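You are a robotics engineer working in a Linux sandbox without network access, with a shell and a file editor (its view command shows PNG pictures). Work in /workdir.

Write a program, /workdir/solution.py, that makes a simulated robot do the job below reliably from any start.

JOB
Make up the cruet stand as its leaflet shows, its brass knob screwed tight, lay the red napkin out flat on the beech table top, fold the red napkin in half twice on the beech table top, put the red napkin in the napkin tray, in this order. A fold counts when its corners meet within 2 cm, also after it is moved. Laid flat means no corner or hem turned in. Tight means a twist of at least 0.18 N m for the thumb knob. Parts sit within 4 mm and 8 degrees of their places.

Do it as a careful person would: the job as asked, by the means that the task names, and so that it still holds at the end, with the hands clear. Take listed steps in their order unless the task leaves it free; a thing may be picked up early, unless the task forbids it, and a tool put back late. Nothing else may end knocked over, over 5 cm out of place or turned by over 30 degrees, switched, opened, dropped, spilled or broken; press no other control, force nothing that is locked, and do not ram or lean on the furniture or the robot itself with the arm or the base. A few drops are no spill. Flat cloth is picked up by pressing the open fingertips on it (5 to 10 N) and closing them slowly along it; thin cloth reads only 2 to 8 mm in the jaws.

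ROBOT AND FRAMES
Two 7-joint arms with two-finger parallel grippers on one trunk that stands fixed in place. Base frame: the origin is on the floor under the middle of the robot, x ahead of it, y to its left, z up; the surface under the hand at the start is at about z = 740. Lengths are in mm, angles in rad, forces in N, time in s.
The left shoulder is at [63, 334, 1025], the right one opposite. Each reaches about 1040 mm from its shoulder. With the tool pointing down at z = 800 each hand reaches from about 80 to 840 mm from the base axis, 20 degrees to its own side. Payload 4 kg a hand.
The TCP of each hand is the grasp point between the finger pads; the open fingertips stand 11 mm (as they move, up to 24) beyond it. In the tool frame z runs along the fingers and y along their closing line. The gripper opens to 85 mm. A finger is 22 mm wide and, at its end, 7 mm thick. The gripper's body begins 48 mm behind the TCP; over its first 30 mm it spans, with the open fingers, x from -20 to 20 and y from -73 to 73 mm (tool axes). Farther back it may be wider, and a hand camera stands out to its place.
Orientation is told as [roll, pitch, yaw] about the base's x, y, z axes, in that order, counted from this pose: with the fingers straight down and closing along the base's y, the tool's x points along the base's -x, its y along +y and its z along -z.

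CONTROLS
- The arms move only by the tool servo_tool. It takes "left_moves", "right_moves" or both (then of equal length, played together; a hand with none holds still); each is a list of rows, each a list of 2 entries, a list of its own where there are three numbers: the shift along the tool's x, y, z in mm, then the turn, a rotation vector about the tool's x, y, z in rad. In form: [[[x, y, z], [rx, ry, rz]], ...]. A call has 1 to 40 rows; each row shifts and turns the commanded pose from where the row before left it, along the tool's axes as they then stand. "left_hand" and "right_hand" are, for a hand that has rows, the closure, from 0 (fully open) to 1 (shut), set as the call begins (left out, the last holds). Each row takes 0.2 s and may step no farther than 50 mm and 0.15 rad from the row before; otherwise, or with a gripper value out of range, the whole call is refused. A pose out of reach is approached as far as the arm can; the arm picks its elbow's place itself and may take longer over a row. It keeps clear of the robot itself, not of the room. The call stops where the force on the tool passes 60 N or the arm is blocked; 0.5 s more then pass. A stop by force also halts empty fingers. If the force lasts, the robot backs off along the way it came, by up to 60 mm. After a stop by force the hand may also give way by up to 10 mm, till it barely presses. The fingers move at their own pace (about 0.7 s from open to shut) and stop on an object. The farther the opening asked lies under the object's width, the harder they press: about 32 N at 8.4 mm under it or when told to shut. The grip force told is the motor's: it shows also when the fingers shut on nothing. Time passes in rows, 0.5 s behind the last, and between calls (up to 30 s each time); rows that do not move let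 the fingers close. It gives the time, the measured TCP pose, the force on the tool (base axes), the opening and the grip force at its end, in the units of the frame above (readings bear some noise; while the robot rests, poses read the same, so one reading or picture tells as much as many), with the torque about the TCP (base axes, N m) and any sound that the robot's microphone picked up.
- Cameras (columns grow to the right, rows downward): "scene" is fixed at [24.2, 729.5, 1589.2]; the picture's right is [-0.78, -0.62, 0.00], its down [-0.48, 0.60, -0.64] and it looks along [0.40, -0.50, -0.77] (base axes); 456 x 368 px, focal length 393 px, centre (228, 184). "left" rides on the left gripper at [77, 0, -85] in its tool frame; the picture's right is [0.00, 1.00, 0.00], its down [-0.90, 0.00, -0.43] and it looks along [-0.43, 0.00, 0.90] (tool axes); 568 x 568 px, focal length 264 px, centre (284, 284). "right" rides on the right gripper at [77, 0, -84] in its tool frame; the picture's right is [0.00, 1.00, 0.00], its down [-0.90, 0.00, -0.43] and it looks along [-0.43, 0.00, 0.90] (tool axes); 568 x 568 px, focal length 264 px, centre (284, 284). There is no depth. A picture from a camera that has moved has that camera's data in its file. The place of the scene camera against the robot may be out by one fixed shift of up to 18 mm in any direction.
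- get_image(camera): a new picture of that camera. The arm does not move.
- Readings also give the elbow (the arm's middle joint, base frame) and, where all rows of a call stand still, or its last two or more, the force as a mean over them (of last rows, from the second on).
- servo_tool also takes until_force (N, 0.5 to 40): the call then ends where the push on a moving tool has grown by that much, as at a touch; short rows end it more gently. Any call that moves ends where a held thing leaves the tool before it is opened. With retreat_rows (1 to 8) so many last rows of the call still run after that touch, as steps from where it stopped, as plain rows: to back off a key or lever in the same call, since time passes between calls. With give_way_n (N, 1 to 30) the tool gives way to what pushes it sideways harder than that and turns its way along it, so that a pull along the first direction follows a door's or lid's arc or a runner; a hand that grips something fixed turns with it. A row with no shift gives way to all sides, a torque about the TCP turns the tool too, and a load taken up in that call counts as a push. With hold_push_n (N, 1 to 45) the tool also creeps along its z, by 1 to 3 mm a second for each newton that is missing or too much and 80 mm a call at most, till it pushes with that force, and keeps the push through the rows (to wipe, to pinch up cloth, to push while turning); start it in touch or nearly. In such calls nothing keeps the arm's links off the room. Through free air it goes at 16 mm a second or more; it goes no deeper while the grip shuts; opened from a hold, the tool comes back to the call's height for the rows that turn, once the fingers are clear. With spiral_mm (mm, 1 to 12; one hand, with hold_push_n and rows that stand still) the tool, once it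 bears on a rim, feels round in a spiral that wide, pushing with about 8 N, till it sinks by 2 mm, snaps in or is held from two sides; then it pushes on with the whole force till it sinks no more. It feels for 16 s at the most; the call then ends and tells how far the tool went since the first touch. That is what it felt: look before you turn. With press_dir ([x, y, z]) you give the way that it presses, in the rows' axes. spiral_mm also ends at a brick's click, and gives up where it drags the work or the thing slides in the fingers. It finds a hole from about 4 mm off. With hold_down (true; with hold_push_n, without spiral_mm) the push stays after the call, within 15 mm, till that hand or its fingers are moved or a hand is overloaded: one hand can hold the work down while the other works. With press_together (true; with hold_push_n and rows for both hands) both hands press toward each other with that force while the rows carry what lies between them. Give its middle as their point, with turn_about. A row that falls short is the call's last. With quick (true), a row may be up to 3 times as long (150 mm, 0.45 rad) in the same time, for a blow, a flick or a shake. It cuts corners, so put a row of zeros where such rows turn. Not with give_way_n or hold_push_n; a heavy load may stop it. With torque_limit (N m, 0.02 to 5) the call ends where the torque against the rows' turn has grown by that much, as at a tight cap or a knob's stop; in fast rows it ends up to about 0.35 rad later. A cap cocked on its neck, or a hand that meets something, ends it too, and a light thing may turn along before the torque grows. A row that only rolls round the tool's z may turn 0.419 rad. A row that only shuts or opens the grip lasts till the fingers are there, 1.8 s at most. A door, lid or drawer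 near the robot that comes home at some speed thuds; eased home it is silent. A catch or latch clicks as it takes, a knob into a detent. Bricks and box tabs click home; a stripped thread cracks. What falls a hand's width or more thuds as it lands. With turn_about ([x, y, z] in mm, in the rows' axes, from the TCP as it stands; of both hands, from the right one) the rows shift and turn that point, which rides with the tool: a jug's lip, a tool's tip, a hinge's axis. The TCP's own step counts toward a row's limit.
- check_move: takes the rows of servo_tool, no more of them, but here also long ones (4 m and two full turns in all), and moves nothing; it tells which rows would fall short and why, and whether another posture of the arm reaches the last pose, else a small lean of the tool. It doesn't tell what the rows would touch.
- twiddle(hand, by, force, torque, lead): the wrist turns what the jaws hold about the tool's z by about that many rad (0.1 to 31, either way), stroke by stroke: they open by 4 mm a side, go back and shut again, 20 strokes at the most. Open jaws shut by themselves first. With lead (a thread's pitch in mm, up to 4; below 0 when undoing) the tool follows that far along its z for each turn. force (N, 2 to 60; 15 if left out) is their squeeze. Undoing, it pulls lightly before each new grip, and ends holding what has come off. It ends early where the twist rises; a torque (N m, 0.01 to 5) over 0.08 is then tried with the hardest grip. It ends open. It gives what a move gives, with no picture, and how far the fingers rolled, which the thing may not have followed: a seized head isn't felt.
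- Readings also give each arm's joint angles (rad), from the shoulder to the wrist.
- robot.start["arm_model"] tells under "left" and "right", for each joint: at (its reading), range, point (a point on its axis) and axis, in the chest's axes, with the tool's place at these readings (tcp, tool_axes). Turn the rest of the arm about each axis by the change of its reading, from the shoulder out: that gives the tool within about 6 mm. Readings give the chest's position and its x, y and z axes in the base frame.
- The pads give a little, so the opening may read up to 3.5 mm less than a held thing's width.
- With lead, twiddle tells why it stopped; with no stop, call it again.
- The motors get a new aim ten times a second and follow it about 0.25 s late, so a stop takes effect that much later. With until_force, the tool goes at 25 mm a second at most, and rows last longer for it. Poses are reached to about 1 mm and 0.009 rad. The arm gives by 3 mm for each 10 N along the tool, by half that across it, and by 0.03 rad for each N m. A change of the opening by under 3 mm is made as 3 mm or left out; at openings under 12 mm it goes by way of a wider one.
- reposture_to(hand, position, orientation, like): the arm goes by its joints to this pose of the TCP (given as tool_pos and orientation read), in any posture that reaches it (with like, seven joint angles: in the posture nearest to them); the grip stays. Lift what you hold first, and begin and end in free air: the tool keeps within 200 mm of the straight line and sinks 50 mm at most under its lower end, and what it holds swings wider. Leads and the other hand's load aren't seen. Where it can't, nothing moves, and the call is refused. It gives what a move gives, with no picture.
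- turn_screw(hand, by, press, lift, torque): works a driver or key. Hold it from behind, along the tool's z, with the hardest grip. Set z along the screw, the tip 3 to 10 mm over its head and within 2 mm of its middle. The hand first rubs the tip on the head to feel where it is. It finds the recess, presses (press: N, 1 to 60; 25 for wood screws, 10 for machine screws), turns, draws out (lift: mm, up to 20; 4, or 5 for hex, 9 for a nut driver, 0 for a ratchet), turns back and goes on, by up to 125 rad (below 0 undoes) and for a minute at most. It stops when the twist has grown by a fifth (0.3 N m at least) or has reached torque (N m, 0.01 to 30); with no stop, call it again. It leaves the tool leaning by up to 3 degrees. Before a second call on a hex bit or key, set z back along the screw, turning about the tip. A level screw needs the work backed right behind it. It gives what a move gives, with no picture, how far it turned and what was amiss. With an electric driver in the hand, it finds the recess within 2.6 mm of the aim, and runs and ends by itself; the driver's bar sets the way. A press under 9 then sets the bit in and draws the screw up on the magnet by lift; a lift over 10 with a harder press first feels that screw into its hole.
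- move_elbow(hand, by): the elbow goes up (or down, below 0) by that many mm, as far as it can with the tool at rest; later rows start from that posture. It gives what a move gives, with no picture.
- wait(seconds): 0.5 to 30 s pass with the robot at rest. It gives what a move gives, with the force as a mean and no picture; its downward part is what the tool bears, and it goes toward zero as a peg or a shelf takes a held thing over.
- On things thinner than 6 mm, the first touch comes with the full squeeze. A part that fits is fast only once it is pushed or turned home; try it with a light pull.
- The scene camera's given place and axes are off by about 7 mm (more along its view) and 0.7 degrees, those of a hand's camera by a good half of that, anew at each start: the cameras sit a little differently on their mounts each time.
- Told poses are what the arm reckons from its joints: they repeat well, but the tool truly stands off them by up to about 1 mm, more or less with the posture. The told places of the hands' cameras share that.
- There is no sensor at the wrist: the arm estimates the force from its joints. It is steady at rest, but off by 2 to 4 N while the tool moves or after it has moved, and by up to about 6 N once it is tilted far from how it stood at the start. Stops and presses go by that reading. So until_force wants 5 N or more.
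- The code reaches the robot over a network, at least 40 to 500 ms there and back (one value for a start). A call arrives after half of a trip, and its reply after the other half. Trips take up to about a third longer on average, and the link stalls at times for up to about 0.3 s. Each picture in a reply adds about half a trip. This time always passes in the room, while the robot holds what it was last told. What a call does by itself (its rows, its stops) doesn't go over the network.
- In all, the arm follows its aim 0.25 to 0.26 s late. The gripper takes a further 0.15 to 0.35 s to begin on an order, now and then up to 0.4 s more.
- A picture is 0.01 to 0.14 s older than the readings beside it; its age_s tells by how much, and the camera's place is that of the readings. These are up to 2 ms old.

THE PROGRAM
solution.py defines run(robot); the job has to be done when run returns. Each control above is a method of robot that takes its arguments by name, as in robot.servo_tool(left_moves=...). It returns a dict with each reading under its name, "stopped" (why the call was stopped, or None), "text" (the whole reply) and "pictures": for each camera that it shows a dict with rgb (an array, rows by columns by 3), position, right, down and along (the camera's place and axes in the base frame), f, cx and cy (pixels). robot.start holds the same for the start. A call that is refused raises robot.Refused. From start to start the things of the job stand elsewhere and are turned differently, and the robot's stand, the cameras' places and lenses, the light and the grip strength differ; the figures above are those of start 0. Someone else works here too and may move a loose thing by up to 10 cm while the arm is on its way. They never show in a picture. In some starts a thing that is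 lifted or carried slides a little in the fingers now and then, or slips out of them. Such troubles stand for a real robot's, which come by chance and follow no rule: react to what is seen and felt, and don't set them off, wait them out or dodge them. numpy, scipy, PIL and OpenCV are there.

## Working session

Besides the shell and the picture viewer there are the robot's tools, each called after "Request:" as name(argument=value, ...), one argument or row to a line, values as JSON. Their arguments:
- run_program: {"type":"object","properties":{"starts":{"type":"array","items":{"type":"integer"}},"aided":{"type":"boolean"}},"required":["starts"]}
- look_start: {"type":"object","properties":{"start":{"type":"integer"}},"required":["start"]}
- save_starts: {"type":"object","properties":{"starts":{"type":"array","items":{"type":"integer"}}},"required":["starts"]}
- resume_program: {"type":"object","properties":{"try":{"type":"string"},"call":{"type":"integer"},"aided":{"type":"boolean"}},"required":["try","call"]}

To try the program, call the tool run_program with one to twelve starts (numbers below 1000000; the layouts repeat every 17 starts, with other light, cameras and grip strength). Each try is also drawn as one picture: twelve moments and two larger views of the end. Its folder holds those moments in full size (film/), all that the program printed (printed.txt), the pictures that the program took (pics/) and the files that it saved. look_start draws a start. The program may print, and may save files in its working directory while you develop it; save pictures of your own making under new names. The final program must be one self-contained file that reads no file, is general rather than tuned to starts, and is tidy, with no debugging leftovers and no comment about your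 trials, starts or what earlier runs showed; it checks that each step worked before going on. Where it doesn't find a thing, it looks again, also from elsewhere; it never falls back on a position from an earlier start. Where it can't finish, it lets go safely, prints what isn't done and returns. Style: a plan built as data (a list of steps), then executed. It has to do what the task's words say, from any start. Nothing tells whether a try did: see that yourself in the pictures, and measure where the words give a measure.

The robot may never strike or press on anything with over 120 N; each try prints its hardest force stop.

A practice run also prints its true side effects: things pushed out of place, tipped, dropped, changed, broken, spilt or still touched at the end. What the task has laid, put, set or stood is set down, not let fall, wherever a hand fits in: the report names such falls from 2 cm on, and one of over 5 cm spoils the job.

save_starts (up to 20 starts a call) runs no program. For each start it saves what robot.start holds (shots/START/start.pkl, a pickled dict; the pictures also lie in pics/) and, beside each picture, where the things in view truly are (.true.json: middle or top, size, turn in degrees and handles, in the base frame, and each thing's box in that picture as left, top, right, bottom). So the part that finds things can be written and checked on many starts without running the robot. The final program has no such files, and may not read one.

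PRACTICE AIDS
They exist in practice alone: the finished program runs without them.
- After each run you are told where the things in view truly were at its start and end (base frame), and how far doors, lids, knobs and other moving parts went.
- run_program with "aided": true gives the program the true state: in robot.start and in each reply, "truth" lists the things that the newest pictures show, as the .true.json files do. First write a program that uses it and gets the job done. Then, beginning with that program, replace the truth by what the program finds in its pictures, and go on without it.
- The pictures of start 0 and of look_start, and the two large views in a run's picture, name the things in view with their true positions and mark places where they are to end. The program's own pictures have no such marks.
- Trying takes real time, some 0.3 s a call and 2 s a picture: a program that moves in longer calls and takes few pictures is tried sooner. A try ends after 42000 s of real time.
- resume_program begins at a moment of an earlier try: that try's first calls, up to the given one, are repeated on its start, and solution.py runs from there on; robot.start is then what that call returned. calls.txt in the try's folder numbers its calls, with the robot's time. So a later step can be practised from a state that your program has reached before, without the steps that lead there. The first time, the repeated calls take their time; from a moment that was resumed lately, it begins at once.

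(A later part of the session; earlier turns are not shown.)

```bash
cd /workdir; cat src/h_napkin.py
```

```text
# ---------------------------------------------------------------- the napkin's steps

HALF = SIDE / 2
Lane = collections.namedtuple("Lane", "worth room way width stops")


class Napkin:
    """Spreading, folding and stowing the napkin."""

    def __init__(self, place, cruet):
        self.place, self.body, self.cruet = place, place.body, cruet
        self.hands = ClothHands(place)
        self.tray = self.basket = self.spot = self.cloth = self.jutting = self.laid_by = None
        self.surveys = self.stalls = self.retakes = self.depth = 0
        self.folded, self.ply = False, 2.2

    # ---- looking

    def survey(self):
        """Find the tray and the basket, and choose the spot on the beech top with the most room."""
        place = self.place
        aside = 45 * heading(2.4 * self.surveys) * min(self.surveys, 1)
        self.surveys += 1
        self.body.heeds_losses = False
        place.park("left")
        views = [place.view_from("right", aside + [x, y, 1060], down(0, lean))
                 for x, y, lean in ((420, -350, 0), (420, -50, 0), (600, -50, 0.2), (600, -350, 0.2))]
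        if self.spot is None:
            calibrate(place.eyes["right"], views)
        self.tray, self.basket = (find_box(views, kind, place.table) for kind in (TRAY, BASKET))
        spots = mesh(max(place.table.front + 180, 480) + np.arange(0, 30, 10),
                     place.table.left - np.arange(340, 560, 5), LYING).reshape(-1, 3)
        cloud = self.obstacles()
        room = (np.abs(spots[:, None, :2] - cloud[None, cloud[:, 2] < 790, :2]) - [30, 0]).max(2).min(1)
        self.spot = spots[np.argmax(np.minimum(room, 215) - 0.15 * np.abs(spots[:, 1] - 30))]

    def obstacles(self):
        return np.vstack([self.cruet.obstacles(None)[::3], *(part for box in (self.tray, self.basket) for part in (box.cloud(), box.lid()))])

    def look(self):
        """The napkin as it shows from over the work spot, else from other sides."""
        self.hands.part()
        self.place.park("left")
        views = [self.place.view_from("right", at(self.spot, 1040), TOOL_DOWN)]
        for aside in ([120, -220, 0], [-60, -220, 0], [0, 120, 0], None):
            try:
                self.cloth = Cloth(views, self.spot, 480)
                if self.cloth.is_whole() or aside is None:
                    return self.cloth
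            except Failed:
                if aside is None:
                    raise
            views.append(self.place.view_from("right", at(self.spot + aside, 1060), down(0, 0.2 * (aside[0] > 0))))

    # ---- spreading

    def draw_out(self, box):
        """Drag the napkin from a box onto the work spot by a corner of it; if it lies folded, by the top layer's."""
        place, hands, hand = self.place, self.hands, "right"
        place.park(hand)
        yaw = bearing(box.middle - self.body.arms[hand].shoulder)
        views = [place.view_from(hand, at(box.middle - 110 * heading(yaw), 930), down(yaw, 0.25))]
        if box is self.basket:
            box = self.basket = find_box(views, BASKET, place.table)
        heap, goal = Cloth(views, box.middle, 170, box.kind.floor + 8), self.spot + [-135, 165, 0]
        corner = min((box.point(box.kind.half * signs, box.kind.floor) for signs in itertools.product((1, -1), repeat=2)),
                     key=lambda point: apart(point, goal - 65 * LEFTWARD))
        closing, rim = box.axes[:, 1], box.cloud()
        axes = hands.level_axes(hand, corner, closing)
        if box is self.tray:
            corner, closing = heap.tip(-AHEAD - LEFTWARD) + [22, 35, 0], across(heading(wrap(4 * box.angle) / 4))
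            axes = hands.tipped({hand: corner}, {hand: facing(closing)})[hand]
        spots = heap.plane[::3, ::3].reshape(-1, 3) + UP * (11 * abs(axes[2, 0]) - 8)
        spots = spots[np.all([heap.covers(spots + by * closing) for by in (-20, 0, 20)], 0) & (box.outside_by(spots) < -12)]
        point = next((spot for spot in spots[np.argsort(np.linalg.norm(spots - corner, axis=1))]
                      if clearance(*tips_at(spot, axes, 36), 36, rim) > 7), None)
        if point is None:
            raise Failed(f"the fingers find no place to take the napkin in the {box.kind.name}")
        hands.pinch(heap, {hand: point}, closing, {hand: axes}, 36)
        self.drag(hand, point, closing, goal)

    def drag(self, hand, point, closing, goal, height=75):
        """Draw the pinched napkin to a point of the table, at first so high above it, and let go."""
        hands, way, axes = self.hands, unit(at(goal - point, 0)), self.body.aim[hand][1]
        stops = (at(point + min(9000 / height, apart(point, goal) / 2) * way, TABLE + height),
                 at(goal - min(100, apart(point, goal) / 3) * way, TABLE + max(35, height / 3.6)), at(goal, TABLE + 10))

        def winds_up(turned):
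            poses = [hands.reaching(hand, stop, turned) for stop in stops]
            return any(abs(self.body.foresee(hand, poses[:count])[0][6]) > 2.7 for count in (1, 2, 3))

        yaws = wrap(2 * (bearing(way) - bearing(closing))) / 2 + np.array(sorted(np.arange(-2.4, 2.5, 0.3), key=abs))
        choices = [down(bearing(axes[:, 1]) - np.pi / 2 + yaw) for yaw in yaws if abs(yaw) < 2]
        turned = next(itertools.filterfalse(winds_up, choices), axes)
        hands.lead({hand: at(hands.tips(hand), TABLE + min(height, 200))}, {hand: axes})
        for stop in stops:
            hands.lead({hand: stop}, {hand: turned})
        hands.release(hand, heading(bearing(turned[:, 1])))
        self.laid_by = None

    def pinch_axes(self, points):
        """Tool axes with which both hands can pinch at {hand: point}, if there are any."""
        line, cloud = unit(points["left"] - points["right"]), self.obstacles()
        poses = {h: self.hands.reaching(h, points[h], facing(line), 48) for h in HANDS}
        stretches = [self.body.arms[hand].stretch(*pose) for hand, pose in poses.items()]
        if apart(*points.values()) > 170 and min(stretches) > 0.345 and (abs(line[0]) < 0.8 or max(stretches) < 0.93) and all(
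                points[h][0] > self.place.table.front + 12 and abs(pose[1][2, 1]) < 0.04 and pose[1][2, 2] < -0.93
                and clearance(*pose, 48, cloud) > 6 for h, pose in poses.items()):
            return {hand: pose[1] for hand, pose in poses.items()}
        return None

    def holds(self, cloth):
        """Pairs of points to lift the napkin by, the best first: neighbouring corners, else tips far apart.

        Hung from opposite corners it would fold onto itself, so a lone corner is taken some way along its edge."""
        options, peaks = [], cloth.peaks()
        pairs = list(itertools.permutations(peaks, 2))
        ends = {id(first): first.point for first, second in pairs if apart(first.point, second.point) > 345}
        for first, second in pairs:
            gap, points = apart(first.point, second.point), [p.point + 36 * p.inward for p in (first, second)]
            line = unit(second.point - first.point)
            apex = id(second) in ends and min(apart(first.point, end) for end in ends.values()) > 195
            likely = first.likeness > 0.45 or cloth.area > 0.65 * SIDE ** 2 or apex
            if likely and 0.45 < first.inward @ line < 0.9 and 243 < gap < 345:
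                inward = across(line) * np.sign(across(line) @ first.inward)
                options.append((1000 + 200 * (first.likeness + second.likeness) - abs(gap - SIDE) / 2,
                                [peak.point + along * line + 10 * inward for peak, along in ((first, 35), (second, -35))]))
                continue
            if first.likeness > 0.65 and gap > 345:
                for sign in (1, -1):
                    edge, inward = (turn(UP * side * np.pi / 4) @ first.inward for side in (sign, -sign))
                    length = apart(first.point, cloth.edge(first.point + 12 * first.inward, edge))
                    options.append((gap + length, [first.point + np.clip(length - 22, 21, 105) * edge + 26 * inward, points[1]]))
            options.append((gap, points))
        for peak, sign in itertools.product(peaks, (1, -1)):
            end = cloth.straight_end(peak.point, sign)
            length, line = apart(peak.point, end), unit(end - peak.point)
            if peak.likeness > 0.65 and 225 < length < 345 and cloth.area > SIDE ** 2 * (0.6 if self.stalls or self.folded else 0.5):
                inward = across(line) * np.sign(across(line) @ peak.inward)
                options.append((250 + length, [cloth.edge(peak.point + along * line + 25 * inward, -inward) + 10 * inward
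                                               for along in (35, length - 15)]))
        if self.laid_by and cloth.area < 0.7 * SIDE ** 2:
            options = [option for option in options if spatial.distance.cdist(option[1], self.laid_by).min(1).max() > 65]
        holds = []
        for _, points in sorted(options, key=lambda option: -option[0]):
            points = dict(zip(HANDS, sorted(map(cloth.onto, points), key=lambda point: -point[1])))
            if apart(*points.values()) > 0.6 * max(apart(*p) for _, p in options) and self.pinch_axes(points) \
                    and all(max(apart(points[h], other[h]) for h in HANDS) > 40 for other in holds):
                holds.append(points)
        return holds

    def gather(self, cloth):
        """Drag the napkin onto the work spot with one hand, by the bit nearest to where that is to end.

        A folded one is drawn open by its top layer's corner, and a bundle is lifted so high that its layers fall apart."""
        goal, far, cloud = self.spot + [-135, 165, 0], self.spot + [150, -160, 0], self.obstacles()
        small = cloth.area < 0.3 * SIDE ** 2
        peaks = sorted(cloth.peaks(), key=lambda peak: apart(peak.point, goal) - 1000 * (apart(peak.point, goal) > 150))
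        if small:
            peaks.sort(key=lambda peak: peak.point @ (AHEAD + LEFTWARD) if self.folded else -peak.likeness)
        for peak, depth in itertools.product(peaks[self.stalls // 2 % 4:] + peaks, (32, 55, 80)):
            point = peak.point + depth * peak.inward
            hand = "left" if point[1] > self.spot[1] + 80 else "right"
            closing = turn(UP * np.pi / 4) @ peak.inward if small else peak.inward
            axes = self.hands.level_axes(hand, point, closing)
            if point[0] > self.place.table.front + 16 and min(box.outside_by(point) for box in (self.tray, self.basket)) > 0 \
                    and clearance(*tips_at(point, axes, 48), 48, cloud) > 6 and not self.hands.cramped(hand, *tips_at(point, axes)):
                self.place.park(OTHER[hand])
                self.hands.pinch(cloth, {hand: point}, closing, {hand: axes}, 36 if small else 48)
                if small and not self.folded:
                    return self.drag(hand, far, closing, goal, 410)
                return self.drag(hand, point, closing, goal if apart(point, goal) > 150 else self.spot + [100, -100, 0])
        raise Failed("the fingers find no place to take the napkin")

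    def take(self, cloth, points, opening=48):
        """Pinch the napkin with both hands, closing along the line between them; a narrow pinch takes just the top layer."""
        hands, line = self.hands, unit(points["left"] - points["right"])
        hands.pinch(cloth, points, line, {h: hands.reaching(h, points[h], facing(line), 48)[1] for h in HANDS}, opening)
        DEV(self, "pinched", 2)

    def hang(self, points, widest):
        """Lift the napkin by two points and pull it taut between them over the work spot; tells the hands' distance."""
        hands, span = self.hands, apart(*points.values())
        hands.carry(sum(points.values()) / 2, unit(points["left"] - points["right"]), span, 110, 25)
        hands.carry(self.spot, LEFTWARD, span - 15, 335, 30)
        return hands.tauten(self.spot, 335, widest)

    def lanes(self, span, way):
        """The lanes along which the hanging napkin can be drawn one way onto the work spot, each with its worth.

        Hung by two corners and drawn ahead, it goes over the table's edge, which combs its lower corners out."""
        if way[0] > 0 and 205 < span < 262:
            start = at([self.place.table.front - 32, self.spot[1]], LYING)
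            end = self.spot[0] + 145 - start[0]
            profile = (0, 320), (0, 190), (90, 160), (200, 115), (end - 70, 60), (end, 10)
        else:
            hang = np.interp(span, [240, 340], [SIDE - 25, 235])
            start = np.maximum(self.spot - way * (hang - 90), [305, -np.inf, 0])
            profile = (0, hang + 30), (0, hang - 3), (70, hang - 38), (0.52 * hang, 0.58 * hang), (hang - 30, 60), (hang + 55, 10)
        cloud = self.obstacles()
        for shift, width in itertools.product(np.arange(-90, 91, 15), (span, *np.arange(span - 40, 170, -40)[:3])):
            stops = [(start + along * way + shift * LEFTWARD, height) for along, height in profile]
            room = min(clearance(*tips_at(at(middle + sign * (width + 52) / 2 * LEFTWARD, TABLE + height), down(np.pi), 52), 52, cloud)
                       for middle, height in stops[3:] for sign in (1, -1))
            yield Lane(min(room, 20) - 0.02 * abs(shift - max(span / 2 - 130, 0)) - 0.1 * (span - width), room, way, width, stops)

    def draw_down(self, span, way):
        """Lay the hanging napkin onto the work spot, drawing it this way or, if the hands have no room there, the other."""
        lanes = list(self.lanes(span, way))
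        if all(lane.room < 3 for lane in lanes):
            lanes += self.lanes(span, -way)
        lane = max(lanes, key=lambda lane: (min(lane.room, 3), lane.worth))
        log(">>   lane", round(lane.room), lane.way @ way, round(span - lane.width))
        for middle, height in lane.stops[:-1]:
            self.hands.carry(middle, LEFTWARD, lane.width, height)
        self.hands.set_down(lane.stops[-1][0], lane.way, lane.width, (-18, -17, -14, -4, 0))
        self.laid_by = [at(self.hands.tips(hand), LYING) for hand in HANDS]

    def hem(self, cloth, outward, line):
        """Where the hands take the two corners of one hem of the spread napkin, the left hand farther along a line."""
        corners = {hand: cloth.corner(outward, sign * line) for hand, sign in SIDES.items()}
        line, outward = crosswise(corners, outward)
        return {h: cloth.edge(corners[h] - 35 * sign * line - 25 * outward, outward) - 10 * outward for h, sign in SIDES.items()}

    def hems(self, cloth, flaws):
        """The hems to lift the napkin by: if it is spread, the sound one first; if it lies as a strip, the open one."""
        (ahead, left), (length, depth), sides = cloth.directions(), cloth.size(), []
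        if cloth.area > 0.88 * SIDE ** 2:
            sides = sorted(((-ahead, left), (ahead, left), (left, -ahead), (left, ahead), (-left, ahead)),
                           key=lambda side: sum(side[0] @ flaw > 0 for flaw in flaws))
        elif length > 270 and depth < 210 and cloth.area > 0.77 * length * depth:
            sides = [(ahead * np.sign(ahead @ (cloth.middle - self.laid_by[0])) if self.laid_by else -ahead, left)]
< truncated lines 235-268 >
... flat")

    # ---- folding

    def corners_ahead(self, expected, within):
        """The corners that the hands are to fold onto, as their own cameras show them."""
        seen = {h: Cloth([self.place.look(h).unmasked()], expected[h], 140).tip(sign * LEFTWARD - 1.3 * AHEAD) - AHEAD
                for h, sign in SIDES.items()}
        log(">>   goals", *(g.round().astype(int).tolist() for g in seen.values()))
        return {hand: seen[hand] if apart(seen[hand], expected[hand]) < within else expected[hand] for hand in HANDS}

    def hang_by_corners(self):
        """Hang the spread napkin up by its near corners; tells the hands' distance."""
        ahead, left = self.cloth.directions()
        points, least = self.hem(self.cloth, -ahead, left), 213 - 3 * min(self.retakes, 3)
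        self.retakes += 1
        self.take(self.cloth, points)
        if not all(1.4 < self.body.width(hand) < 2.7 for hand in HANDS):
            self.hands.unpinch(crosswise(points, ahead)[0])
            raise Failed("the fingers did not take the corners cleanly")
        span = self.hang(points, 270)
        if not least < span < 231:
            self.draw_down(span, -AHEAD)
            raise Failed("the fingers took too much or too little of the corners")
        self.retakes, self.ply = 0, max(map(self.body.width, HANDS))
        return span

    def lay_lower_half(self, span):
        """Draw the hanging napkin's lower half onto the table over the edge, anew if it pleats; tells where its corners lie."""
        hands, front = self.hands, self.place.table.front
        hem = at([front + 36, max(self.tray.cloud()[:, 1].max() + 185, np.interp(front, [250, 400], [90, 30]))], LYING)
        for tries in range(3):
            if tries:
                hands.carry(hem + 45 * AHEAD, LEFTWARD, span, 335)
            for along, height in ((-68, 320), (-68, 215), (20, 170), (80, 135), (166, 135), (117, 115), (60, 64)):
                hands.carry(hem + along * AHEAD, LEFTWARD, span, height, 20 if height > 120 else 15)
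            DEV(self, "pulled", 2)
            goals = self.corners_ahead({hand: hem + sign * HALF * LEFTWARD for hand, sign in SIDES.items()}, 40)
            if apart(*goals.values()) > 299:
                break
        return goals

    def fold_once(self):
        """Hang the napkin up, lay its lower half on the table and bring the upper corners down onto the lower ones."""
        span = self.hang_by_corners()
        self.folded, self.laid_by = True, None
        goals = self.lay_lower_half(span)
        for within, back, height in ((0, 20, 45), (15, 12, 38)):
            goals = self.corners_ahead(goals, within) if within else goals
            ends = {h: goals[h] + 15 * crosswise(goals, AHEAD)[1] - 46 * sign * LEFTWARD for h, sign in SIDES.items()}
            line, way = crosswise(ends, -AHEAD)
            self.hands.carry(sum(ends.values()) / 2 - back * way, line, span, height, 15)
        self.hands.set_down(sum(ends.values()) / 2, way, min(span, apart(*ends.values())), (12, 5, 0, 0, 0))

    def jut_spot(self, hand, cloth, twist, ys):
        """The first of these places along the table's edge with room for the folded napkin and for the hand that takes its corner."""
        cloud, side = self.obstacles(), SIDES[hand]
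        length = cloth.size()[0]
        for least_yaw, y in itertools.product(np.arange(SPLAY[hand] - 0.01, -0.27, -0.1), ys):
            corner = at([self.place.table.front - JUT[hand], y], LYING)
            ahead, outward = ((cloud - corner) @ turn(UP * twist) * [1, side, 0]).T[:2]
            if not np.any((ahead < HALF + 12) & (-length - 12 < outward) & (outward < 26)) and all(
                    self.hands.clamping(hand, corner + [JUT[hand] - 18, slack, 0], cloud, least_yaw) for slack in (-6, 6)):
                return corner
        raise Failed("there is no room for the napkin at the table's edge")

    def jut(self, hand, twist, ys):
        """Slide the folded napkin till its near corner on this hand's side juts over the table's edge; tells where to take it."""
        place, side, cloth = self.place, SIDES[hand], self.cloth
        goal = self.jut_spot(hand, cloth, twist, ys)
        place.park(OTHER[hand])
        for tries in range(4):
            view = place.view_from(hand, at([place.table.front + 45, cloth.middle[1] + 40 * side], 1000), down(np.pi))
            cloth = self.cloth = Cloth([view], cloth.middle, 330)
            ahead, left = cloth.directions()
            inner = cloth.edge(cloth.tip(side * left - ahead) + 35 * (ahead - side * left), side * left)
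            near = inner - ahead * cloth.extent(inner, -ahead, -side * left, range(10, 30, 3))
            depth = cloth.extent(near + 60 * ahead, ahead, -side * left, range(45, 110, 5))
            brink = place.table.brink(view, near + 60 * side * left)
            if near[0] > brink - 12:
                self.depth = depth
            near = self.jutting = near - ahead * max(self.depth - depth, 0)
            goal[0] = brink - JUT[hand] - self.hands.shortfall
            DEV(self, "jut", 1, cloth)
            log(">>   by", (goal - near).round(), round(twist - bearing(ahead), 2), "depth", round(self.depth), "goal", goal)
            if np.all(np.abs([*(goal - near)[:2], twist - bearing(ahead)]) < np.array([4, 8, 0.05]) * (1 + tries / 3)):
                return cloth.edge(near + (brink - 6 - near[0]) * ahead - 25 * side * left, side * LEFTWARD) * [0, 1, 1] + (brink - 18) * AHEAD
            offset = np.array([85, -80 * side, 0])
            self.hands.slide(hand, near + turn(UP * bearing(ahead)) @ offset, goal + turn(UP * twist) @ offset, (bearing(ahead), twist))
            cloth.middle = cloth.middle + goal - near
        raise Failed("the corner does not jut over the table's edge")

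    def fold_twice(self):
        """Turn the left end of the strip over onto the right end, held by its corners and by its spine."""
        hands, arm = self.hands, self.body.arms["right"]
        ys = np.arange(100, 360, 5)
        easy = max(y for y in ys if arm.stretch(*tips_at([self.place.table.front + 137, y + 15, TABLE], TOOL_DOWN)) < 0.97)
        edge = self.jut("left", 0.17, sorted(ys[ys < easy + 45], key=lambda y: abs(y - easy)))
        ahead, left = self.cloth.directions()
        ends, goals = ({h: self.cloth.corner(way, -sign * ahead) for h, sign in SIDES.items()} for way in (left, -left))
        ends["left"] = self.jutting
        spine = self.cloth.edge(ends["right"] - 20 * ahead - 30 * left, left)
        leaned = [down(bearing(-ahead), lean) for lean in np.arange(0.08, -0.4, -0.04)]
        way = hands.clamp("left", edge, self.obstacles(), self.ply - 0.45)
        hands.clasp(self.cloth, "right", spine, left, next((r for r in leaned if arm.stretch(*tips_at(spine, r)) < 0.985), leaned[-1]))
        held = {hand: hands.tips(hand) for hand in HANDS}
        yaws = np.array([bearing(way), 2 * bearing(left) - bearing(way)]) + np.pi / 2
        lands = {h: goals[h] + ((ends[h] - held[h]) @ left - 2) * left + ((held[h] - ends[h]) @ ahead + 5) * ahead for h in HANDS}
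        for share, lead, lean in ((0.06, 0, 0.65), (0.18, 0, 0.45), (0.33, 0, 0.25), (0.5, 0, 0.1), (0.7, 0.03, 0), (0.85, 0.08, 0)):
            shares = {"left": share, "right": share + lead}
            hands.lead_close({h: at(held[h] + s * (lands[h] - held[h]), TABLE + min(108 * (4 * s * (1 - s)) ** 0.8, 210 - 200 * s))
                              for h, s in shares.items()},
                             {"left": down(np.interp(share, [0.3, 0.9], yaws), lean, -np.pi / 2),
                              "right": turn(AHEAD * 0.62 * share ** 2) @ down(bearing(-ahead), 0.24)})
            DEV(self, f"over{share}")
        hands.release("right", -left, 30)
        self.place.park("right")
        self.land_corner(goals["left"], lands["left"] - goals["left"], left, yaws[1])

    def land_corner(self, goal, tab, left, yaw):
        """Lay the corner in the left hand onto the one under it, the fingers as flat as the room and the reach allow."""
        hands, arm, cloud = self.hands, self.body.arms["left"], self.obstacles()

        def fits(lean):
            pose = tips_at(goal + tab - 20 * left + (11 + 18 * np.sin(lean)) * UP, down(yaw, lean, np.pi / 2), 36)
            return clearance(*pose, 36, cloud) > 2 and arm.stretch(pose[0] + 70 * UP, pose[1]) < 0.95

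        lean = next(filter(fits, np.arange(0.85, 0.3, -0.05)), 0.3)
        for within, stops in ((35, ((17, 25, 0.2),)), (12, ((7, 17, 0.75 * lean), (0, 12, lean)))):
            seen = Cloth([self.place.look("left").unmasked()], goal, 140).tip(across(left) - 1.5 * left)
            log(">>   goal", seen, goal)
            goal = seen if apart(seen, goal) < within else goal
            for back, height, slant in stops:
                hands.lead_close({"left": at(goal + tab + back * left, TABLE + height)}, {"left": down(yaw, slant, np.pi / 2)})
        DEV(self, "landed")
        hands.release("left", -left)
        DEV(self, "open")

    def close_up(self, corner, level, asides):
        """A corner as the right hand sees it from low down, from the first of these sideways shifts that leaves it room."""
        hands, cloud, poses = self.hands, self.obstacles(), []
        for aside in asides:
            point = at(corner + [-10, aside, 0], TABLE + 66)
            poses.append(hands.reaching("right", point, hands.tipped({"right": point}, {"right": down(np.pi)})["right"], FULL_OPENING))
        position, axes = max(poses, key=lambda pose: min(clearance(*pose, FULL_OPENING, cloud), 8))
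        self.place.travel("right", position, axes, opening=FULL_OPENING)
        self.body.go("right", position, axes)
        view = self.place.look("right")
        hands.rise(["right"], 110)
        return Cloth([view], corner, 110, level, 600)

    def check_corner(self, side, level):
        """Make sure that the layers meet at the near corner on one side, and that no tip stands up there."""
        ahead, left = self.cloth.directions()
        corner = self.cloth.tip(side * left - ahead)
        above = self.close_up(corner, level, -side * np.array([0, 25, 50, 75]))
        if not above.layers_meet(-ahead, side * left):
            raise Failed("the corners of the napkin do not meet")
        if above.stands_up(self.close_up(corner, level, [-side * 120]), -ahead, side * left):
            raise Failed("a corner of the napkin stands up")

    def check_fold(self, length):
        """Make sure that the napkin lies on the table as a neat rectangle, so long from left to right, its corners together."""
        cloth = self.look()
        DEV(self, "strip" if length > HALF else "packet", 1, cloth)
        size = cloth.size()
        log(">>   size", size.round(), round(cloth.area / length / HALF, 2))
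        if np.abs(size - [length, HALF]).max() > 40 or abs(cloth.area / (length * HALF) - 1) > 0.25:
            raise Failed("the napkin does not lie folded")
        if min(box.outside_by(cloth.outline).min() for box in (self.tray, self.basket)) < -12:
            raise Failed("the napkin does not lie on the table")
        for side in (1, -1) if length > HALF else (-1,):
            self.check_corner(side, LYING + 2 * SIDE / length)

    # ---- stowing

    def stow(self):
        """Draw the folded napkin by all four corners over the tray's rim, low, so that its layers stay together."""
        hands, hand = self.hands, "right"
        tray = self.tray = find_box([self.place.view_from(hand, at(self.tray.middle, 1040), TOOL_DOWN)], TRAY, self.place.table)
        edge = self.jut(hand, -0.08, self.cloth.tip(-LEFTWARD)[1] + np.arange(0, 320, 5))
        way = hands.clamp(hand, edge, self.obstacles(), 1.4, lift=True)
        start, yaw = hands.tips(hand), wrap(4 * tray.angle) / 4
        ahead, right = heading(yaw), heading(yaw - np.pi / 2)
        stops = [(start + [10, -16, 4], 0.8), (start + [70, -66, 24], 0.8)]
        stops += [(tray.middle + back * -ahead + aside * right + height * UP, 0.53)
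                  for back, aside, height in ((-40, -60, 110), (0, -18, 92), (44, 10, 46), (62, 25, 22), (72, 37, 14))]
        for point, lean in stops:
            hands.lead_close({hand: point}, {hand: down(bearing(way) - np.pi / 2, lean, bearing(-way))})
            DEV(self, "drag", 2)
        DEV(self, "low")
        hands.release(hand, way, 7)

    def check_tray(self):
        """Make sure that the napkin lies in the tray, still folded."""
        view = self.place.view_from("right", at(self.tray.middle, 1000), TOOL_DOWN)
        tray = find_box([view], TRAY, self.place.table)
        if apart(tray.middle, self.tray.middle) > 25:
            self.tray = tray
        cloth = self.cloth = Cloth([view], self.tray.middle, 200, TRAY.floor + 6)
        DEV(self, "stowed", 1, cloth)
        size = cloth.size()
        log(">>   size", size.round(), round(cloth.area / HALF ** 2, 2), round(self.tray.outside_by(cloth.outline).max()))
        if self.tray.outside_by(cloth.outline).max() > 0 or size.max() > HALF + 50 or cloth.neatness() < 0.6:
            raise Failed("the napkin does not lie folded in the tray")
        self.check_corner(-1, TRAY.floor + 5)

    def put_down(self):
        """Bring what the hands still hold down onto the table."""
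        hands = self.hands
        hands.holding = tuple(hand for hand in hands.holding if not hands.empty([hand]))
        here = {hand: hands.tips(hand) for hand in hands.holding}
        axes, height = {h: self.body.aim[h][1] for h in here}, max((point[2] - TABLE for point in here.values()), default=0)
        if len(here) == 1 and height > 150:
            hand, = here
            hands.part()
            self.place.park(OTHER[hand])
            self.drag(hand, self.spot + [130, -130, 0], axes[hand][:, 1], self.spot + [-135, 165, 0], 340)
        elif here:
            hands.holding, middle = (), sum(here.values()) / len(here)
            inward = middle + AHEAD * max(self.place.table.front + 40 - min(point[0] for point in here.values()), 0)
            high, low = ((self.spot + 90 * AHEAD, height), (self.spot - 120 * AHEAD, 20)), ((inward, height + 10), (inward, 20))
            for goal, level in high if height > 150 else low:
                hands.lead({h: at(p - middle + goal, TABLE + level) for h, p in here.items()}, axes)

    def let_go(self):
        """Put the napkin down and draw the hands clear, even if a part of that fails."""
        body, hands = self.body, self.hands
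        for action in (lambda: body.play({hand: [body.aim[hand]] * 3 for hand in HANDS}), self.put_down,
                       lambda: hands.assume(dict(body.aim), 50), lambda: hands.rise(HANDS, 60), hands.part,
                       *(functools.partial(self.place.withdraw, hand) for hand in HANDS)):
            with contextlib.suppress(Failed):
                action()
        hands.holding = ()
```

```bash
cd /workdir; cat src/g_hands.py; cat src/f_cloth.py
```

```text
# ---------------------------------------------------------------- handling cloth

SIDES = {"left": 1, "right": -1}
OTHER = {"left": "right", "right": "left"}
AHEAD, LEFTWARD = np.eye(3)[:2]


def tips_at(point, axes, opening=0.0):
    """The pose that puts the fingertips at a point."""
    return np.asarray(point, float) - axes[:, 2] * tip_reach(opening), axes


def stance(anchors, outward, axes, inner, outer, height=0.0, tilt=0.0):
    """Poses and opening that put the pads so far outward of {hand: anchor}, the outer finger raised by a tilt."""
    opening, lean = outer - inner, turn(across(outward) * -tilt)
    offset = outward * (inner + opening / 2 * np.cos(tilt)) + UP * (height + (opening / 2 + 7) * abs(np.sin(tilt)))
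    return {h: tips_at(point + offset, lean @ axes[h], opening) for h, point in anchors.items()}, opening


def crosswise(points, way):
    """The direction from the right hand's point to the left one's, and the one square to it that is nearest to `way`."""
    line = unit(at(points["left"] - points["right"], 0))
    return line, across(line) * np.sign(across(line) @ way)


def facing(line):
    """Tool axes that close along a line from right to left, with the camera ahead."""
    return down(bearing(line) + np.pi / 2)


def clamp_way(edge, way, tab):
    """Poses and openings for taking an edge that juts over the table's: leaned far along `way`, the camera on the table's side."""
    axes = down(bearing(way) + np.pi / 2 * np.sign(way[1]), 0.92 + 0.05 * way[1], bearing(-way))
    edge, closing, stances = edge + 0.6 * tab * min(way[0], 0) * AHEAD, axes[:, 1] * np.sign(axes[2, 1]), []
    for inward, height, opening in ((-30, 35, 72), (-30, -42, 72), (tab - 2, -42, 72), (tab - 2, -18, 38), (tab - 1, -4, 16), (tab, 5, 0)):
        shy = max(5 + way[0] * (90 - inward), 0) * (opening > 20)
        stances.append((tips_at(edge - inward * way - shy * AHEAD + height * UP + opening / 2 * closing, axes, opening), opening))
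    return stances


JUT = {"left": 28.0, "right": 32.0}  # how far a corner is slid over the table's edge
TAB = {"left": 24.0, "right": 32.0}  # how deep it is taken between the pads
SPLAY = {"left": 0.0, "right": 0.15}  # how far the hand should then be turned away from that edge


class ClothHands:
    """The ways in which the fingers take, carry and let go of cloth."""

    def __init__(self, place):
        self.place, self.body = place, place.body
        self.holding, self.shortfall, self.idle_forces = (), 0, {hand: [0.0] for hand in HANDS}

    def tips(self, hand):
        position, axes = self.body.pose(hand)
        return position + axes[:, 2] * tip_reach(self.body.width(hand))

    def reaching(self, hand, point, axes, opening=0.0):
        """The pose with the fingertips at a point, leaned as far as it takes to reach there."""
        axes = self.body.leaning(hand, tips_at(point, axes, opening)[0], axes, 0.985)
        return tips_at(point, axes, opening)

    def level_axes(self, hand, point, closing):
        """Tool axes that close along a level direction, leaned about it as far as it takes to reach a point."""
        arm = self.body.arms[hand]
        outward = across(closing) * np.sign(across(closing) @ (point - arm.shoulder))
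        leaned = [down(bearing(outward), lean) for lean in np.arange(0, 0.8, 0.04)]
        return next((axes for axes in leaned if arm.stretch(*tips_at(point + 50 * UP, axes)) < 0.98), leaned[-1])

    def empty(self, hands):
        return [hand for hand in hands if self.body.width(hand) < 0.2]

    def check_hold(self):
        for hand in self.empty(self.holding):
            raise Failed(f"the napkin is not in the {hand} hand")

    def lead(self, points, axes, step=20.0, **options):
        """Move the shut fingertips of one hand or both straight to {hand: point}, keeping hold of the cloth."""
        poses = {h: self.reaching(h, p, axes[h]) for h, p in points.items()}
        for _ in range(2):
            touched = self.body.move(poses, step, **options)
            self.check_hold()
            if touched or not self.body.now["stopped"]:
                break
        return touched

    def cramped(self, hand, position, axes):
        """Whether the wrist would be nearer to the shoulder than the elbow allows."""
        return self.body.arms[hand].stretch(position, axes) < 0.365

    def tipped(self, points, axes):
        """These axes for {hand: point} close by the robot, the wrists tipped forward as far as the elbows need."""
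        for lean in np.arange(0, 0.5, 0.04):
            tipped = {hand: turn(LEFTWARD * lean) @ axes[hand] for hand in points}
            if not any(self.cramped(hand, *tips_at(point - 12 * AHEAD, tipped[hand])) for hand, point in points.items()):
                break
        return tipped

    def lead_close(self, points, axes):
        self.lead(points, self.tipped(points, axes))

    def carry(self, middle, line, span, height, step=20.0, **options):
        """Bring both hands onto a line, so high above the table."""
        points = {hand: at(middle + sign * span / 2 * line, TABLE + height) for hand, sign in SIDES.items()}
        return self.lead(points, dict.fromkeys(HANDS, facing(line)), step, **options)

    def pull(self):
        return (self.body.force("right") - self.body.force("left"))[1]

    def tauten(self, middle, height, widest):
        """Draw the hands apart till the cloth between them is straight, and tell their distance."""
        span, slack = 0.0, self.pull()
        for _ in range(3):
            touched = self.carry(middle, LEFTWARD, widest, height, 10, until_force=5)
            before, span = span, apart(*map(self.tips, HANDS))
            if not touched or span - before < 15 or before and self.pull() > slack + 7:
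                break
        DEV(self, f"taut{span:.0f}", 2)
        return span - 8

    def hover(self, poses, opening):
        """Bring the hands, from their own sides, over some poses, and tell what they see from there."""
        middle = np.mean([p for p, _ in poses.values()], 0)
        for hand, (position, axes) in sorted(poses.items(), reverse=True):
            self.place.travel(hand, at(position + 50 * unit(position - middle), CLEAR), axes, opening=opening)
        self.assume({h: self.reaching(h, at(p, TABLE + 70), r) for h, (p, r) in poses.items()}, opening)
        return {hand: self.place.look(hand) for hand in poses}

    def descend(self, poses, opening):
        self.assume(poses, opening, 30)
        for hand, pose in poses.items():
            self.body.settle(hand, *pose, 1.0)
            self.idle_forces[hand].append(self.body.force(hand)[2])

    def reading(self, hands, force):
        """What these hands read when they truly press with a force."""
        return float(force + np.clip(max(np.median(self.idle_forces[hand][-5:]) for hand in hands) - 0.5, 0, 5))

    def assume(self, poses, opening, step=45.0):
        self.body.move(poses, step, opening=dict.fromkeys(poses, opening))

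    def bear(self, stances, force):
        """Press down on the cloth in the first stance, and keep pressing while the fingers go through the others."""
        body = self.body
        for (last, _), (poses, opening) in zip([stances[0], *stances], stances):
            rows = 7 if poses is last else 3
            body.play({h: [(at(p, body.aim[h][0][2] + min(p[2] - last[h][0][2], 0)), r)] * rows for h, (p, r) in poses.items()},
                      dict.fromkeys(poses, opening), hold_push_n=self.reading(poses, force))
            body.aim.update({hand: body.pose(hand) for hand in poses})
            DEV(self, f"w{opening:.0f}", 3)

    def squeeze(self, hands, **options):
        """Fingers that met thin cloth may rest on it lightly: ease them and shut again till they press."""
        body = self.body
        for _ in range(3):
            light = {h: body.width(h) + 2.5 for h in hands if body.now[h + "_grip_force"] < 16 and not self.empty([h])}
            for openings in (light, dict.fromkeys(light, 0)) if light else ():
                body.play({hand: [body.aim[hand]] for hand in light}, openings, **options)

    def pinch(self, cloth, points, closing, axes, opening=48):
        """Gather the cloth at {hand: point} between the fingertips; a hand that misses tries again farther in."""
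        poses, _ = stance({h: p + 8 * UP for h, p in points.items()}, closing, axes, -opening / 2, opening / 2)
        views, width = self.hover(poses, opening), self.body.width
        poses = {h: (p + cloth.shift_in(views[h], p), r) for h, (p, r) in poses.items()}
        self.descend(poses, opening)
        self.holding = tuple(points)
        for force in (6.5, 8, 9, 10):
            self.bear([(poses, opening), (poses, 0)], force)
            self.squeeze(poses)
            thick = [hand for hand in poses if width(hand) > 3.2]
            if thick:
                self.rise(thick, 16)
            poses = {h: (p + 7 * unit(at(cloth.middle - p, 0)), r) for h, (p, r) in poses.items() if width(h) < 1}
            if not poses:
                return
            log(">>   missed", *((h, width(h)) for h in poses))
            opening = min(opening + 6, 48)
            self.rise(poses, 14)
            self.assume({h: (p + 6 * UP, r) for h, (p, r) in poses.items()}, opening)
            self.assume(poses, opening)
        raise Failed("the fingers do not get hold of the napkin")

    def set_down(self, middle, way, span, beyond=(0, 0, 0, 0, 0)):
        """Land two pinched corners, coming from so far beyond and moving inward, so that their tips trail out."""
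        line = across(way) * np.sign(across(way)[1])
        for along, height, wider in zip(beyond, (27, 18, 9, 4, 4), (4, -14, -30, -26, 0)):
            self.carry(middle + along * way, line, span + wider, height, 8)
        DEV(self, "laid", 2)
        self.unpinch(line)

    def unpinch(self, line):
        """Press both pinches on the table and open them outward, which draws their ridges flat."""
        poses, self.holding = dict(self.body.aim), ()
        self.bear([({h: (p + SIDES[h] * opening / 2 * line, r) for h, (p, r) in poses.items()}, opening)
                   for opening in (0, 18, 36, 52)], 6)
        DEV(self, "unpinched", 2)
        self.rise(poses)

    def slide(self, hand, point, goal, yaws):
        """Press the open fingertips on the folded cloth, and slide and turn it with all its layers."""
        ends = [at(end, TABLE + 9) for end in (point, goal)]
        upright = self.tipped({hand: min(ends, key=lambda end: apart(end, self.body.arms[hand].shoulder))}, {hand: down(np.pi)})[hand]
        start, end = (tips_at(tips, turn(UP * yaw) @ upright, 64) for tips, yaw in zip(ends, yaws))
        self.place.travel(hand, *start, opening=64)
        self.descend({hand: start}, 64)
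        self.bear([({hand: start}, 64)], 7)
        self.body.go(hand, at(end[0], self.body.aim[hand][0][2]), end[1], step=10, swing=0.05, hold_push_n=self.reading([hand], 7))
        self.rise([hand])

    def rise(self, hands, by=70):
        self.body.move({h: self.reaching(h, self.tips(h) + by * UP, self.body.aim[h][1], self.body.width(h)) for h in hands})

    def clamping(self, hand, edge, cloud, least_yaw):
        """The direction to lean to and the stances for a clamp for which the arm has room, if there is one."""
        for yaw in np.arange(0.2, least_yaw, -0.05):
            way = heading(SIDES[hand] * (np.pi / 2 + yaw))
            stances = clamp_way(edge, way, TAB[hand])
            if not any(self.cramped(hand, *pose) for pose, _ in stances) \
                    and all(clearance(*pose, opening, cloud) > 1 for pose, opening in stances[1:3]):
                return way, stances
        return None

    def clamp(self, hand, edge, cloud, thinnest, lift=False):
        """Take a corner that juts over the table's edge by its faces: one finger lifts it from below, the other comes down on it."""
        body, clamping = self.body, self.clamping(hand, edge, cloud, -0.3)
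        if clamping is None:
            raise Failed("the arm has no room to take the corner")
        way, stances = clamping
        position, axes = stances[0][0]
        log(">>   way", way.round(2), axes[2, 2].round(2))
        self.assume({hand: (at(position, 1000), axes)}, 72)
        for index, (pose, opening) in enumerate(stances):
            self.assume({hand: pose}, opening, 10 if index else 30)
            if not index:
                body.call("move_elbow", hand=hand, by=200)
                log(">>   elbow", body.now[hand + "_elbow"], body.joints(hand))
                if body.joints(hand)[1] < 0:
                    raise Failed("the arm's shoulder has turned over")
            DEV(self, f"c{opening}", 2)
        self.holding = hand,
        self.squeeze([hand])
        self.check_hold()
        if body.width(hand) < thinnest or lift and self.leaves_layer(hand, edge, way):
            self.assume({hand: stances[-1][0]}, 0, 10)
            self.release(hand, way)
            self.shortfall = (self.shortfall + 5) % 15
            raise Failed("the fingers did not take all layers")
        self.shortfall = 0
        return way

    def leaves_layer(self, hand, edge, way):
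        """Lift a clamped corner, and tell whether a layer has stayed on the table under it."""
        self.body.shift(hand, 36 * UP - 6 * way, step=12)
        under = at(edge, LYING) + mesh(np.arange(16, 34, 2), -SIDES[hand] * np.arange(8, 22, 2), 0).reshape(-1, 3)
        red = self.place.look(hand).tint_at("red", under) > 0
        log(">>   behind", red.mean().round(2))
        DEV(self, "lifted")
        return red.mean() > 0.3

    def clasp(self, cloth, hand, edge, outward, axes):
        """Take the folded cloth beside its spine: one finger pins it while the other pushes its edge up to that one."""
        view = self.hover(*stance({hand: edge}, outward, {hand: axes}, -31, 8))[hand]
        pins = {hand: at(edge + cloth.shift_in(view, edge) - 31 * outward, TABLE + 10)}
        stances = [stance(pins, outward, {hand: axes}, 0, w, tilt=-2 / (w + 7)) for w in (39, 31, 23, 16)]
        self.descend(*stances[0])
        self.bear(stances, 7)
        position, axes = self.body.aim[hand]
        self.bear([({hand: (position - 5 * outward, axes)}, 0)], 4)
        self.holding += hand,
        self.squeeze([hand])
        self.check_hold()
        DEV(self, "clasped")

    def release(self, hand, ahead, sweep=0):
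        """Open the fingers without pushing on the cloth behind or under them, sweep its end ahead, and rise."""
        self.holding, axes = tuple(other for other in self.holding if other != hand), self.body.aim[hand][1]
        point = self.tips(hand) + 14 * ahead + 18 * abs(axes[2, 1]) * UP
        for by in sorted({0, sweep}):
            self.assume({hand: self.reaching(hand, point + by * (ahead - 0.4 * UP), axes, 36)}, 36, 7)
        DEV(self, "released" + hand, 2)
        self.rise([hand], 70)

    def part(self):
        """Raise both hands off the cloth and draw each to its own side."""
        body = self.body
        here = {hand: body.aim[hand][0] for hand in HANDS}
        gap = apart(*here.values())
        if gap < 330:
            away = unit(at(here["left"] - here["right"], 0)) * max(20, 100 - gap / 2)
            inward = AHEAD * max(self.place.table.front + 170 - max(point[0] for point in here.values()), 0)
            for rise, spread in ((CLEAR + 20, away), (CLEAR + 60, away + 20 * unit(away) + 110 * LEFTWARD)):
                goals = {h: at(here[h] + s * spread + inward, max(here[h][2], rise)) for h, s in SIDES.items()}
                body.move({h: (p, body.leaning(h, p, facing(-body.aim[h][1][:, 1]), 0.985)) for h, p in goals.items()})


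# ---------------------------------------------------------------- seeing the napkin

SIDE, CELL, LYING = 318.0, 19.7, TABLE + 1
Peak = collections.namedtuple("Peak", "point inward likeness")


def across(way):
    """The level direction to the left of another."""
    return np.cross(UP, unit(at(way, 0)))


def cosines(first, second):
    return (first * second).sum(1) / np.linalg.norm(first, axis=1) / np.linalg.norm(second, axis=1)


def disc(radius):
    return cv2.getStructuringElement(cv2.MORPH_ELLIPSE, (2 * radius + 1,) * 2)


class Cloth:
    """The napkin as some views show it: mapped from straight above, a millimetre to a cell."""

    def __init__(self, views, middle, half=330, level=LYING, least=2500):
        self.views, self.level = views, level
        self.origin = at(middle, level) - [half, half, 0]
        self.plane = self.origin + mesh(np.arange(2 * half), np.arange(2 * half), 0)
        red = (mean_tint(views, "red", self.plane) > 0).astype(np.uint8)
        labels, _ = ndimage.label(cv2.morphologyEx(red, cv2.MORPH_CLOSE, disc(9)))
        sizes = np.bincount(labels.ravel(), minlength=2)[1:]
        if sizes.max() < least:
            raise Failed("the napkin was not found")
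        self.mask = ndimage.binary_fill_holes(labels == sizes.argmax() + 1)
        self.area, self.middle = float(self.mask.sum()), self.plane[self.mask].mean(0)
        border = max(cv2.findContours(self.mask.astype(np.uint8), cv2.RETR_EXTERNAL, cv2.CHAIN_APPROX_NONE)[0], key=len)
        self.outline = self.plane[border[:, 0, 1], border[:, 0, 0]]

    def covers(self, points):
        return pick(self.mask.astype(np.float32), (points - self.origin)[..., 1::-1]) > 0.5

    def onto(self, point):
        """The point itself if it is on the cloth, else one just inside the outline."""
        nearest = self.outline[np.argmin(np.linalg.norm(self.outline - point, axis=1))]
        return point if self.covers(point[None])[0] else nearest + 8 * unit(self.middle - nearest)

    def size(self):
        """How far it reaches from left to right, and from near to far."""
        return np.array([np.ptp(self.outline @ way) for way in self.directions()[::-1]])

    def is_whole(self):
        """Whether the views reach beyond the outline all round."""
        beyond = self.outline + 12 * np.array([unit(way) for way in self.outline - self.middle])
        return np.mean(sum(view.sees(beyond) for view in self.views) < 0.5) < 0.02

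    def shift_in(self, view, near):
        """How far off a later, closer view has the cloth around a point."""
        points = at(near, self.level) + mesh(*[np.arange(-70, 71, 2)] * 2, 0).reshape(-1, 3)
        points = points[np.all([view.sees(points + 7 * way) > 0.9 for way in ring(4)], 0)]
        seen = Cloth([view], near, 110, self.level, 600).covers(points)
        shifts = mesh(*[np.arange(-9, 10)] * 2, 0).reshape(-1, 3)
        misses = [np.mean(seen != self.covers(points - shift)) + 0.0012 * np.linalg.norm(shift) for shift in shifts]
        if min(misses) > 0.9 * seen.mean():
            raise Failed("the napkin is no longer where it was")
        return shifts[np.argmin(misses)]

    def directions(self):
        """The two directions of its edges that are nearest to ahead and to the left."""
        angle = np.radians(cv2.minAreaRect(self.outline[:, :2].astype(np.float32))[2])
        return heading(wrap(4 * angle) / 4), heading(wrap(4 * angle) / 4 + np.pi / 2)

    def flaws(self, least):
        """The outward directions of those corners of the spread napkin that are rumpled or turned in."""
        sound, first = [peak.point for peak in self.peaks() if peak.likeness > least], bearing(sum(self.directions()))
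        ways = [heading(first + quarter * np.pi / 2) for quarter in range(4)]
        return [way for way in ways if all(apart(point, self.tip(way)) > 25 for point in sound)]

    def paleness(self, points):
        """From 0 on the red ground to 1 on a stripe."""
        seen = sum(view.sees(points) for view in self.views)
        redness = sum(pick(view.colours()[..., 1], view.project(points)) * view.sees(points) for view in self.views)
        return np.clip((0.65 - redness / np.maximum(seen, 1e-3)) / 0.5, 0, 1) * (seen > 0.9) * self.covers(points)

    def edge(self, point, way):
        """Where the cloth ends, going from a point on it along `way`."""
        line = at(point, self.level) + np.outer(np.arange(0, 400, 0.5), unit(at(way, 0)))
        return line[np.argmin(self.covers(line))]

    def extent(self, point, way, aside, offsets):
        """How far the cloth reaches from a point along `way`, as a mean over some lines so far to one side."""
        return np.mean([self.edge(point + offset * aside, way) - point for offset in offsets], 0) @ way

    def straight_end(self, point, sense):
        """How far the outline runs about straight from a point of it, in one sense of going round."""
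        line = np.roll(self.outline, -np.argmin(np.linalg.norm(self.outline - point, axis=1)), 0)[::4 * sense]
        bent = (n for n in range(10, len(line)) if np.abs((line[:n] - point) @ across(line[n] - point)).max() > 16)
        return line[next(bent, 10) - 4]

    def tip(self, way):
        """The point of the outline that lies farthest along a direction."""
        return self.outline[np.argmax(self.outline @ way)]

    def corner(self, first, second):
        """Where the two edges meet that face these directions; a curled tip does not count."""
        tip, normals, levels = self.tip(first + second), [], []
        for facing, other in ((first, second), (second, first)):
            lines = tip - np.arange(14, 62, 2)[:, None, None] * other - np.arange(-25, 25, 0.5)[:, None] * facing
            covered = self.covers(lines)
            rim = lines[np.arange(len(lines)), covered.argmax(1)]
            rim = rim[covered.any(1) & ~covered[:, 0] & (sum(view.sees(rim + 4 * facing) for view in self.views) > 0.9)]
            if len(rim) < 10:
                return tip
            slope, level = np.polyfit(rim @ other, rim @ facing, 1)
            normals.append((facing - slope * other)[:2])
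            levels.append(level)
        return at(np.linalg.solve(normals, levels), self.level)

    def peaks(self):
        """The jutting points of the outline, each with its likeness to a flat, pointed corner of the napkin."""
        line = ndimage.gaussian_filter1d(self.outline, 2, axis=0, mode="wrap")
        before, after = np.roll(line, 30, 0) - line, np.roll(line, -30, 0) - line
        sharpness = cosines(before, after)
        sharpness[~self.covers(line + (before + after) / 3)] = -1
        peaks = []
        for index in np.flatnonzero((sharpness == ndimage.maximum_filter1d(sharpness, 50, mode="wrap")) & (sharpness > -0.8)):
            ways = [unit(line[(index + 56 * sign) % len(line)] - line[(index + 12 * sign) % len(line)]) for sign in (1, -1)]
            steps = np.arange(6, 74, 2.0)
            patch = line[index] + steps[:, None, None] * ways[0] + steps[:, None] * ways[1]
            pale, likeness = self.paleness(patch), 0.0
            for first, second in itertools.product(np.arange(30, 46, 2), repeat=2):
                stripes = np.add.outer(np.abs(steps - first) < 3, np.abs(steps - second) < 3)
                likeness = max(likeness, np.corrcoef(stripes.ravel(), pale.ravel() + 1e-6 * stripes.ravel())[0, 1])
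            likeness *= self.covers(patch).mean() ** 2 * np.clip(2.5 - 3 * abs(ways[0] @ ways[1]), 0, 1)
            inward, around = unit(before[index] + after[index]), mesh(*[np.arange(-32, 33)] * 2, 0)
            depths = around[self.covers(line[index] + around)] @ unit(ways[0] + ways[1])
            likeness *= np.interp(np.sum(depths < depths.min() + 10), [190, 240], [1, 0.6])
            peaks.append(Peak(line[index], inward, likeness))
        return peaks

    def top_corner(self, first, second):
        """The top layer's corner that faces two directions, going by the stripes that cross near it, and how well they show."""
        pale, steps = ndimage.gaussian_filter(self.paleness(self.plane).astype(np.float32), 1.5), np.arange(22, 66)
        spots = (self.tip(first + second) - steps[:, None, None] * first - steps[:, None] * second).reshape(-1, 3)
        scores, arms = [], []
        for way, length in ((first, 31), (second, 31), (-first, 21), (-second, 21)):
            ways = np.array([turn(UP * angle) @ way for angle in np.linspace(-0.4, 0.4, 17)])
            lines = spots[:, None, None] + ways[:, None] * np.arange(5, length, 2.5)[:, None] - self.origin
            along = pick(pale, lines[..., 1::-1].reshape(len(spots), -1, 2)).reshape(lines.shape[:3])
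            along = along.mean(2) + along.min(2)
            scores.append(along.max(1))
            arms.append(0.25 * way + 0.75 * ways[along.argmax(1)])
        scores = np.array(scores) + 1e-6
        best = np.argmax(scores.min(0) + scores.mean(0))
        return spots[best] + 2 * CELL * (arms[0][best] + arms[1][best]), scores[:2, best].min() / scores[:, best].max()

    def steps_near(self, tip, outward):
        """The points near a tip where the outline turns sharply, as it does where one layer's corner juts out."""
        line = ndimage.gaussian_filter1d(self.outline, 1, axis=0, mode="wrap")
        before, after = np.roll(line, 5, 0) - line, np.roll(line, -5, 0) - line
        sharpness = np.where((before + after) @ outward < 0, cosines(before, after), -1)
        sharpest = sharpness == ndimage.maximum_filter1d(sharpness, 9, mode="wrap")
        return self.outline[sharpest & (sharpness > -0.8) & (np.linalg.norm(line - tip, axis=1) < 34)]

    def layers_meet(self, first, second):
        """Whether the corner that faces two directions is one point, with the top layer lying flat out to it."""
        tip, (top, flatness) = self.tip(first + second), self.top_corner(first, second)
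        near = self.outline[np.linalg.norm(self.outline - tip, axis=1) < 42]
        ends = [near[np.argmax(near @ way)] for way in (first + 0.38 * second, second + 0.38 * first)]
        spread = spatial.distance.pdist([top, tip, *ends, *self.steps_near(tip, first + second)]).max()
        log(">>   meet", round(apart(*ends)), round(max(apart(top, point) for point in (tip, *ends))), round(flatness * 100), round(spread))
        return apart(*ends) < 16.5 and flatness > 0.55 and spread < 19.5

    def neatness(self):
        """From 0 if the stripes run every way, as on a rumpled layer, to 1 if they form a square grid."""
        along_x, along_y = np.gradient(ndimage.gaussian_filter(self.paleness(self.plane), 1.5))
        slopes = (along_x + 1j * along_y)[ndimage.binary_erosion(self.mask, iterations=8)]
        return abs(np.average(np.exp(4j * np.angle(slopes)), weights=np.abs(slopes) ** 2))

    def stands_up(self, slanting, first, second):
        """Whether the corner that faces two directions is raised, so that a slanting view has it farther out along the second."""
        tip, way = self.tip(first + second), second + 0.5 * first
        reaches = [(cloth.outline[np.linalg.norm(cloth.outline - tip, axis=1) < 32] @ way).max() for cloth in (self, slanting)]
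        log(">>   meet up", round(reaches[1] - reaches[0]))
        return reaches[1] - reaches[0] > 11
```

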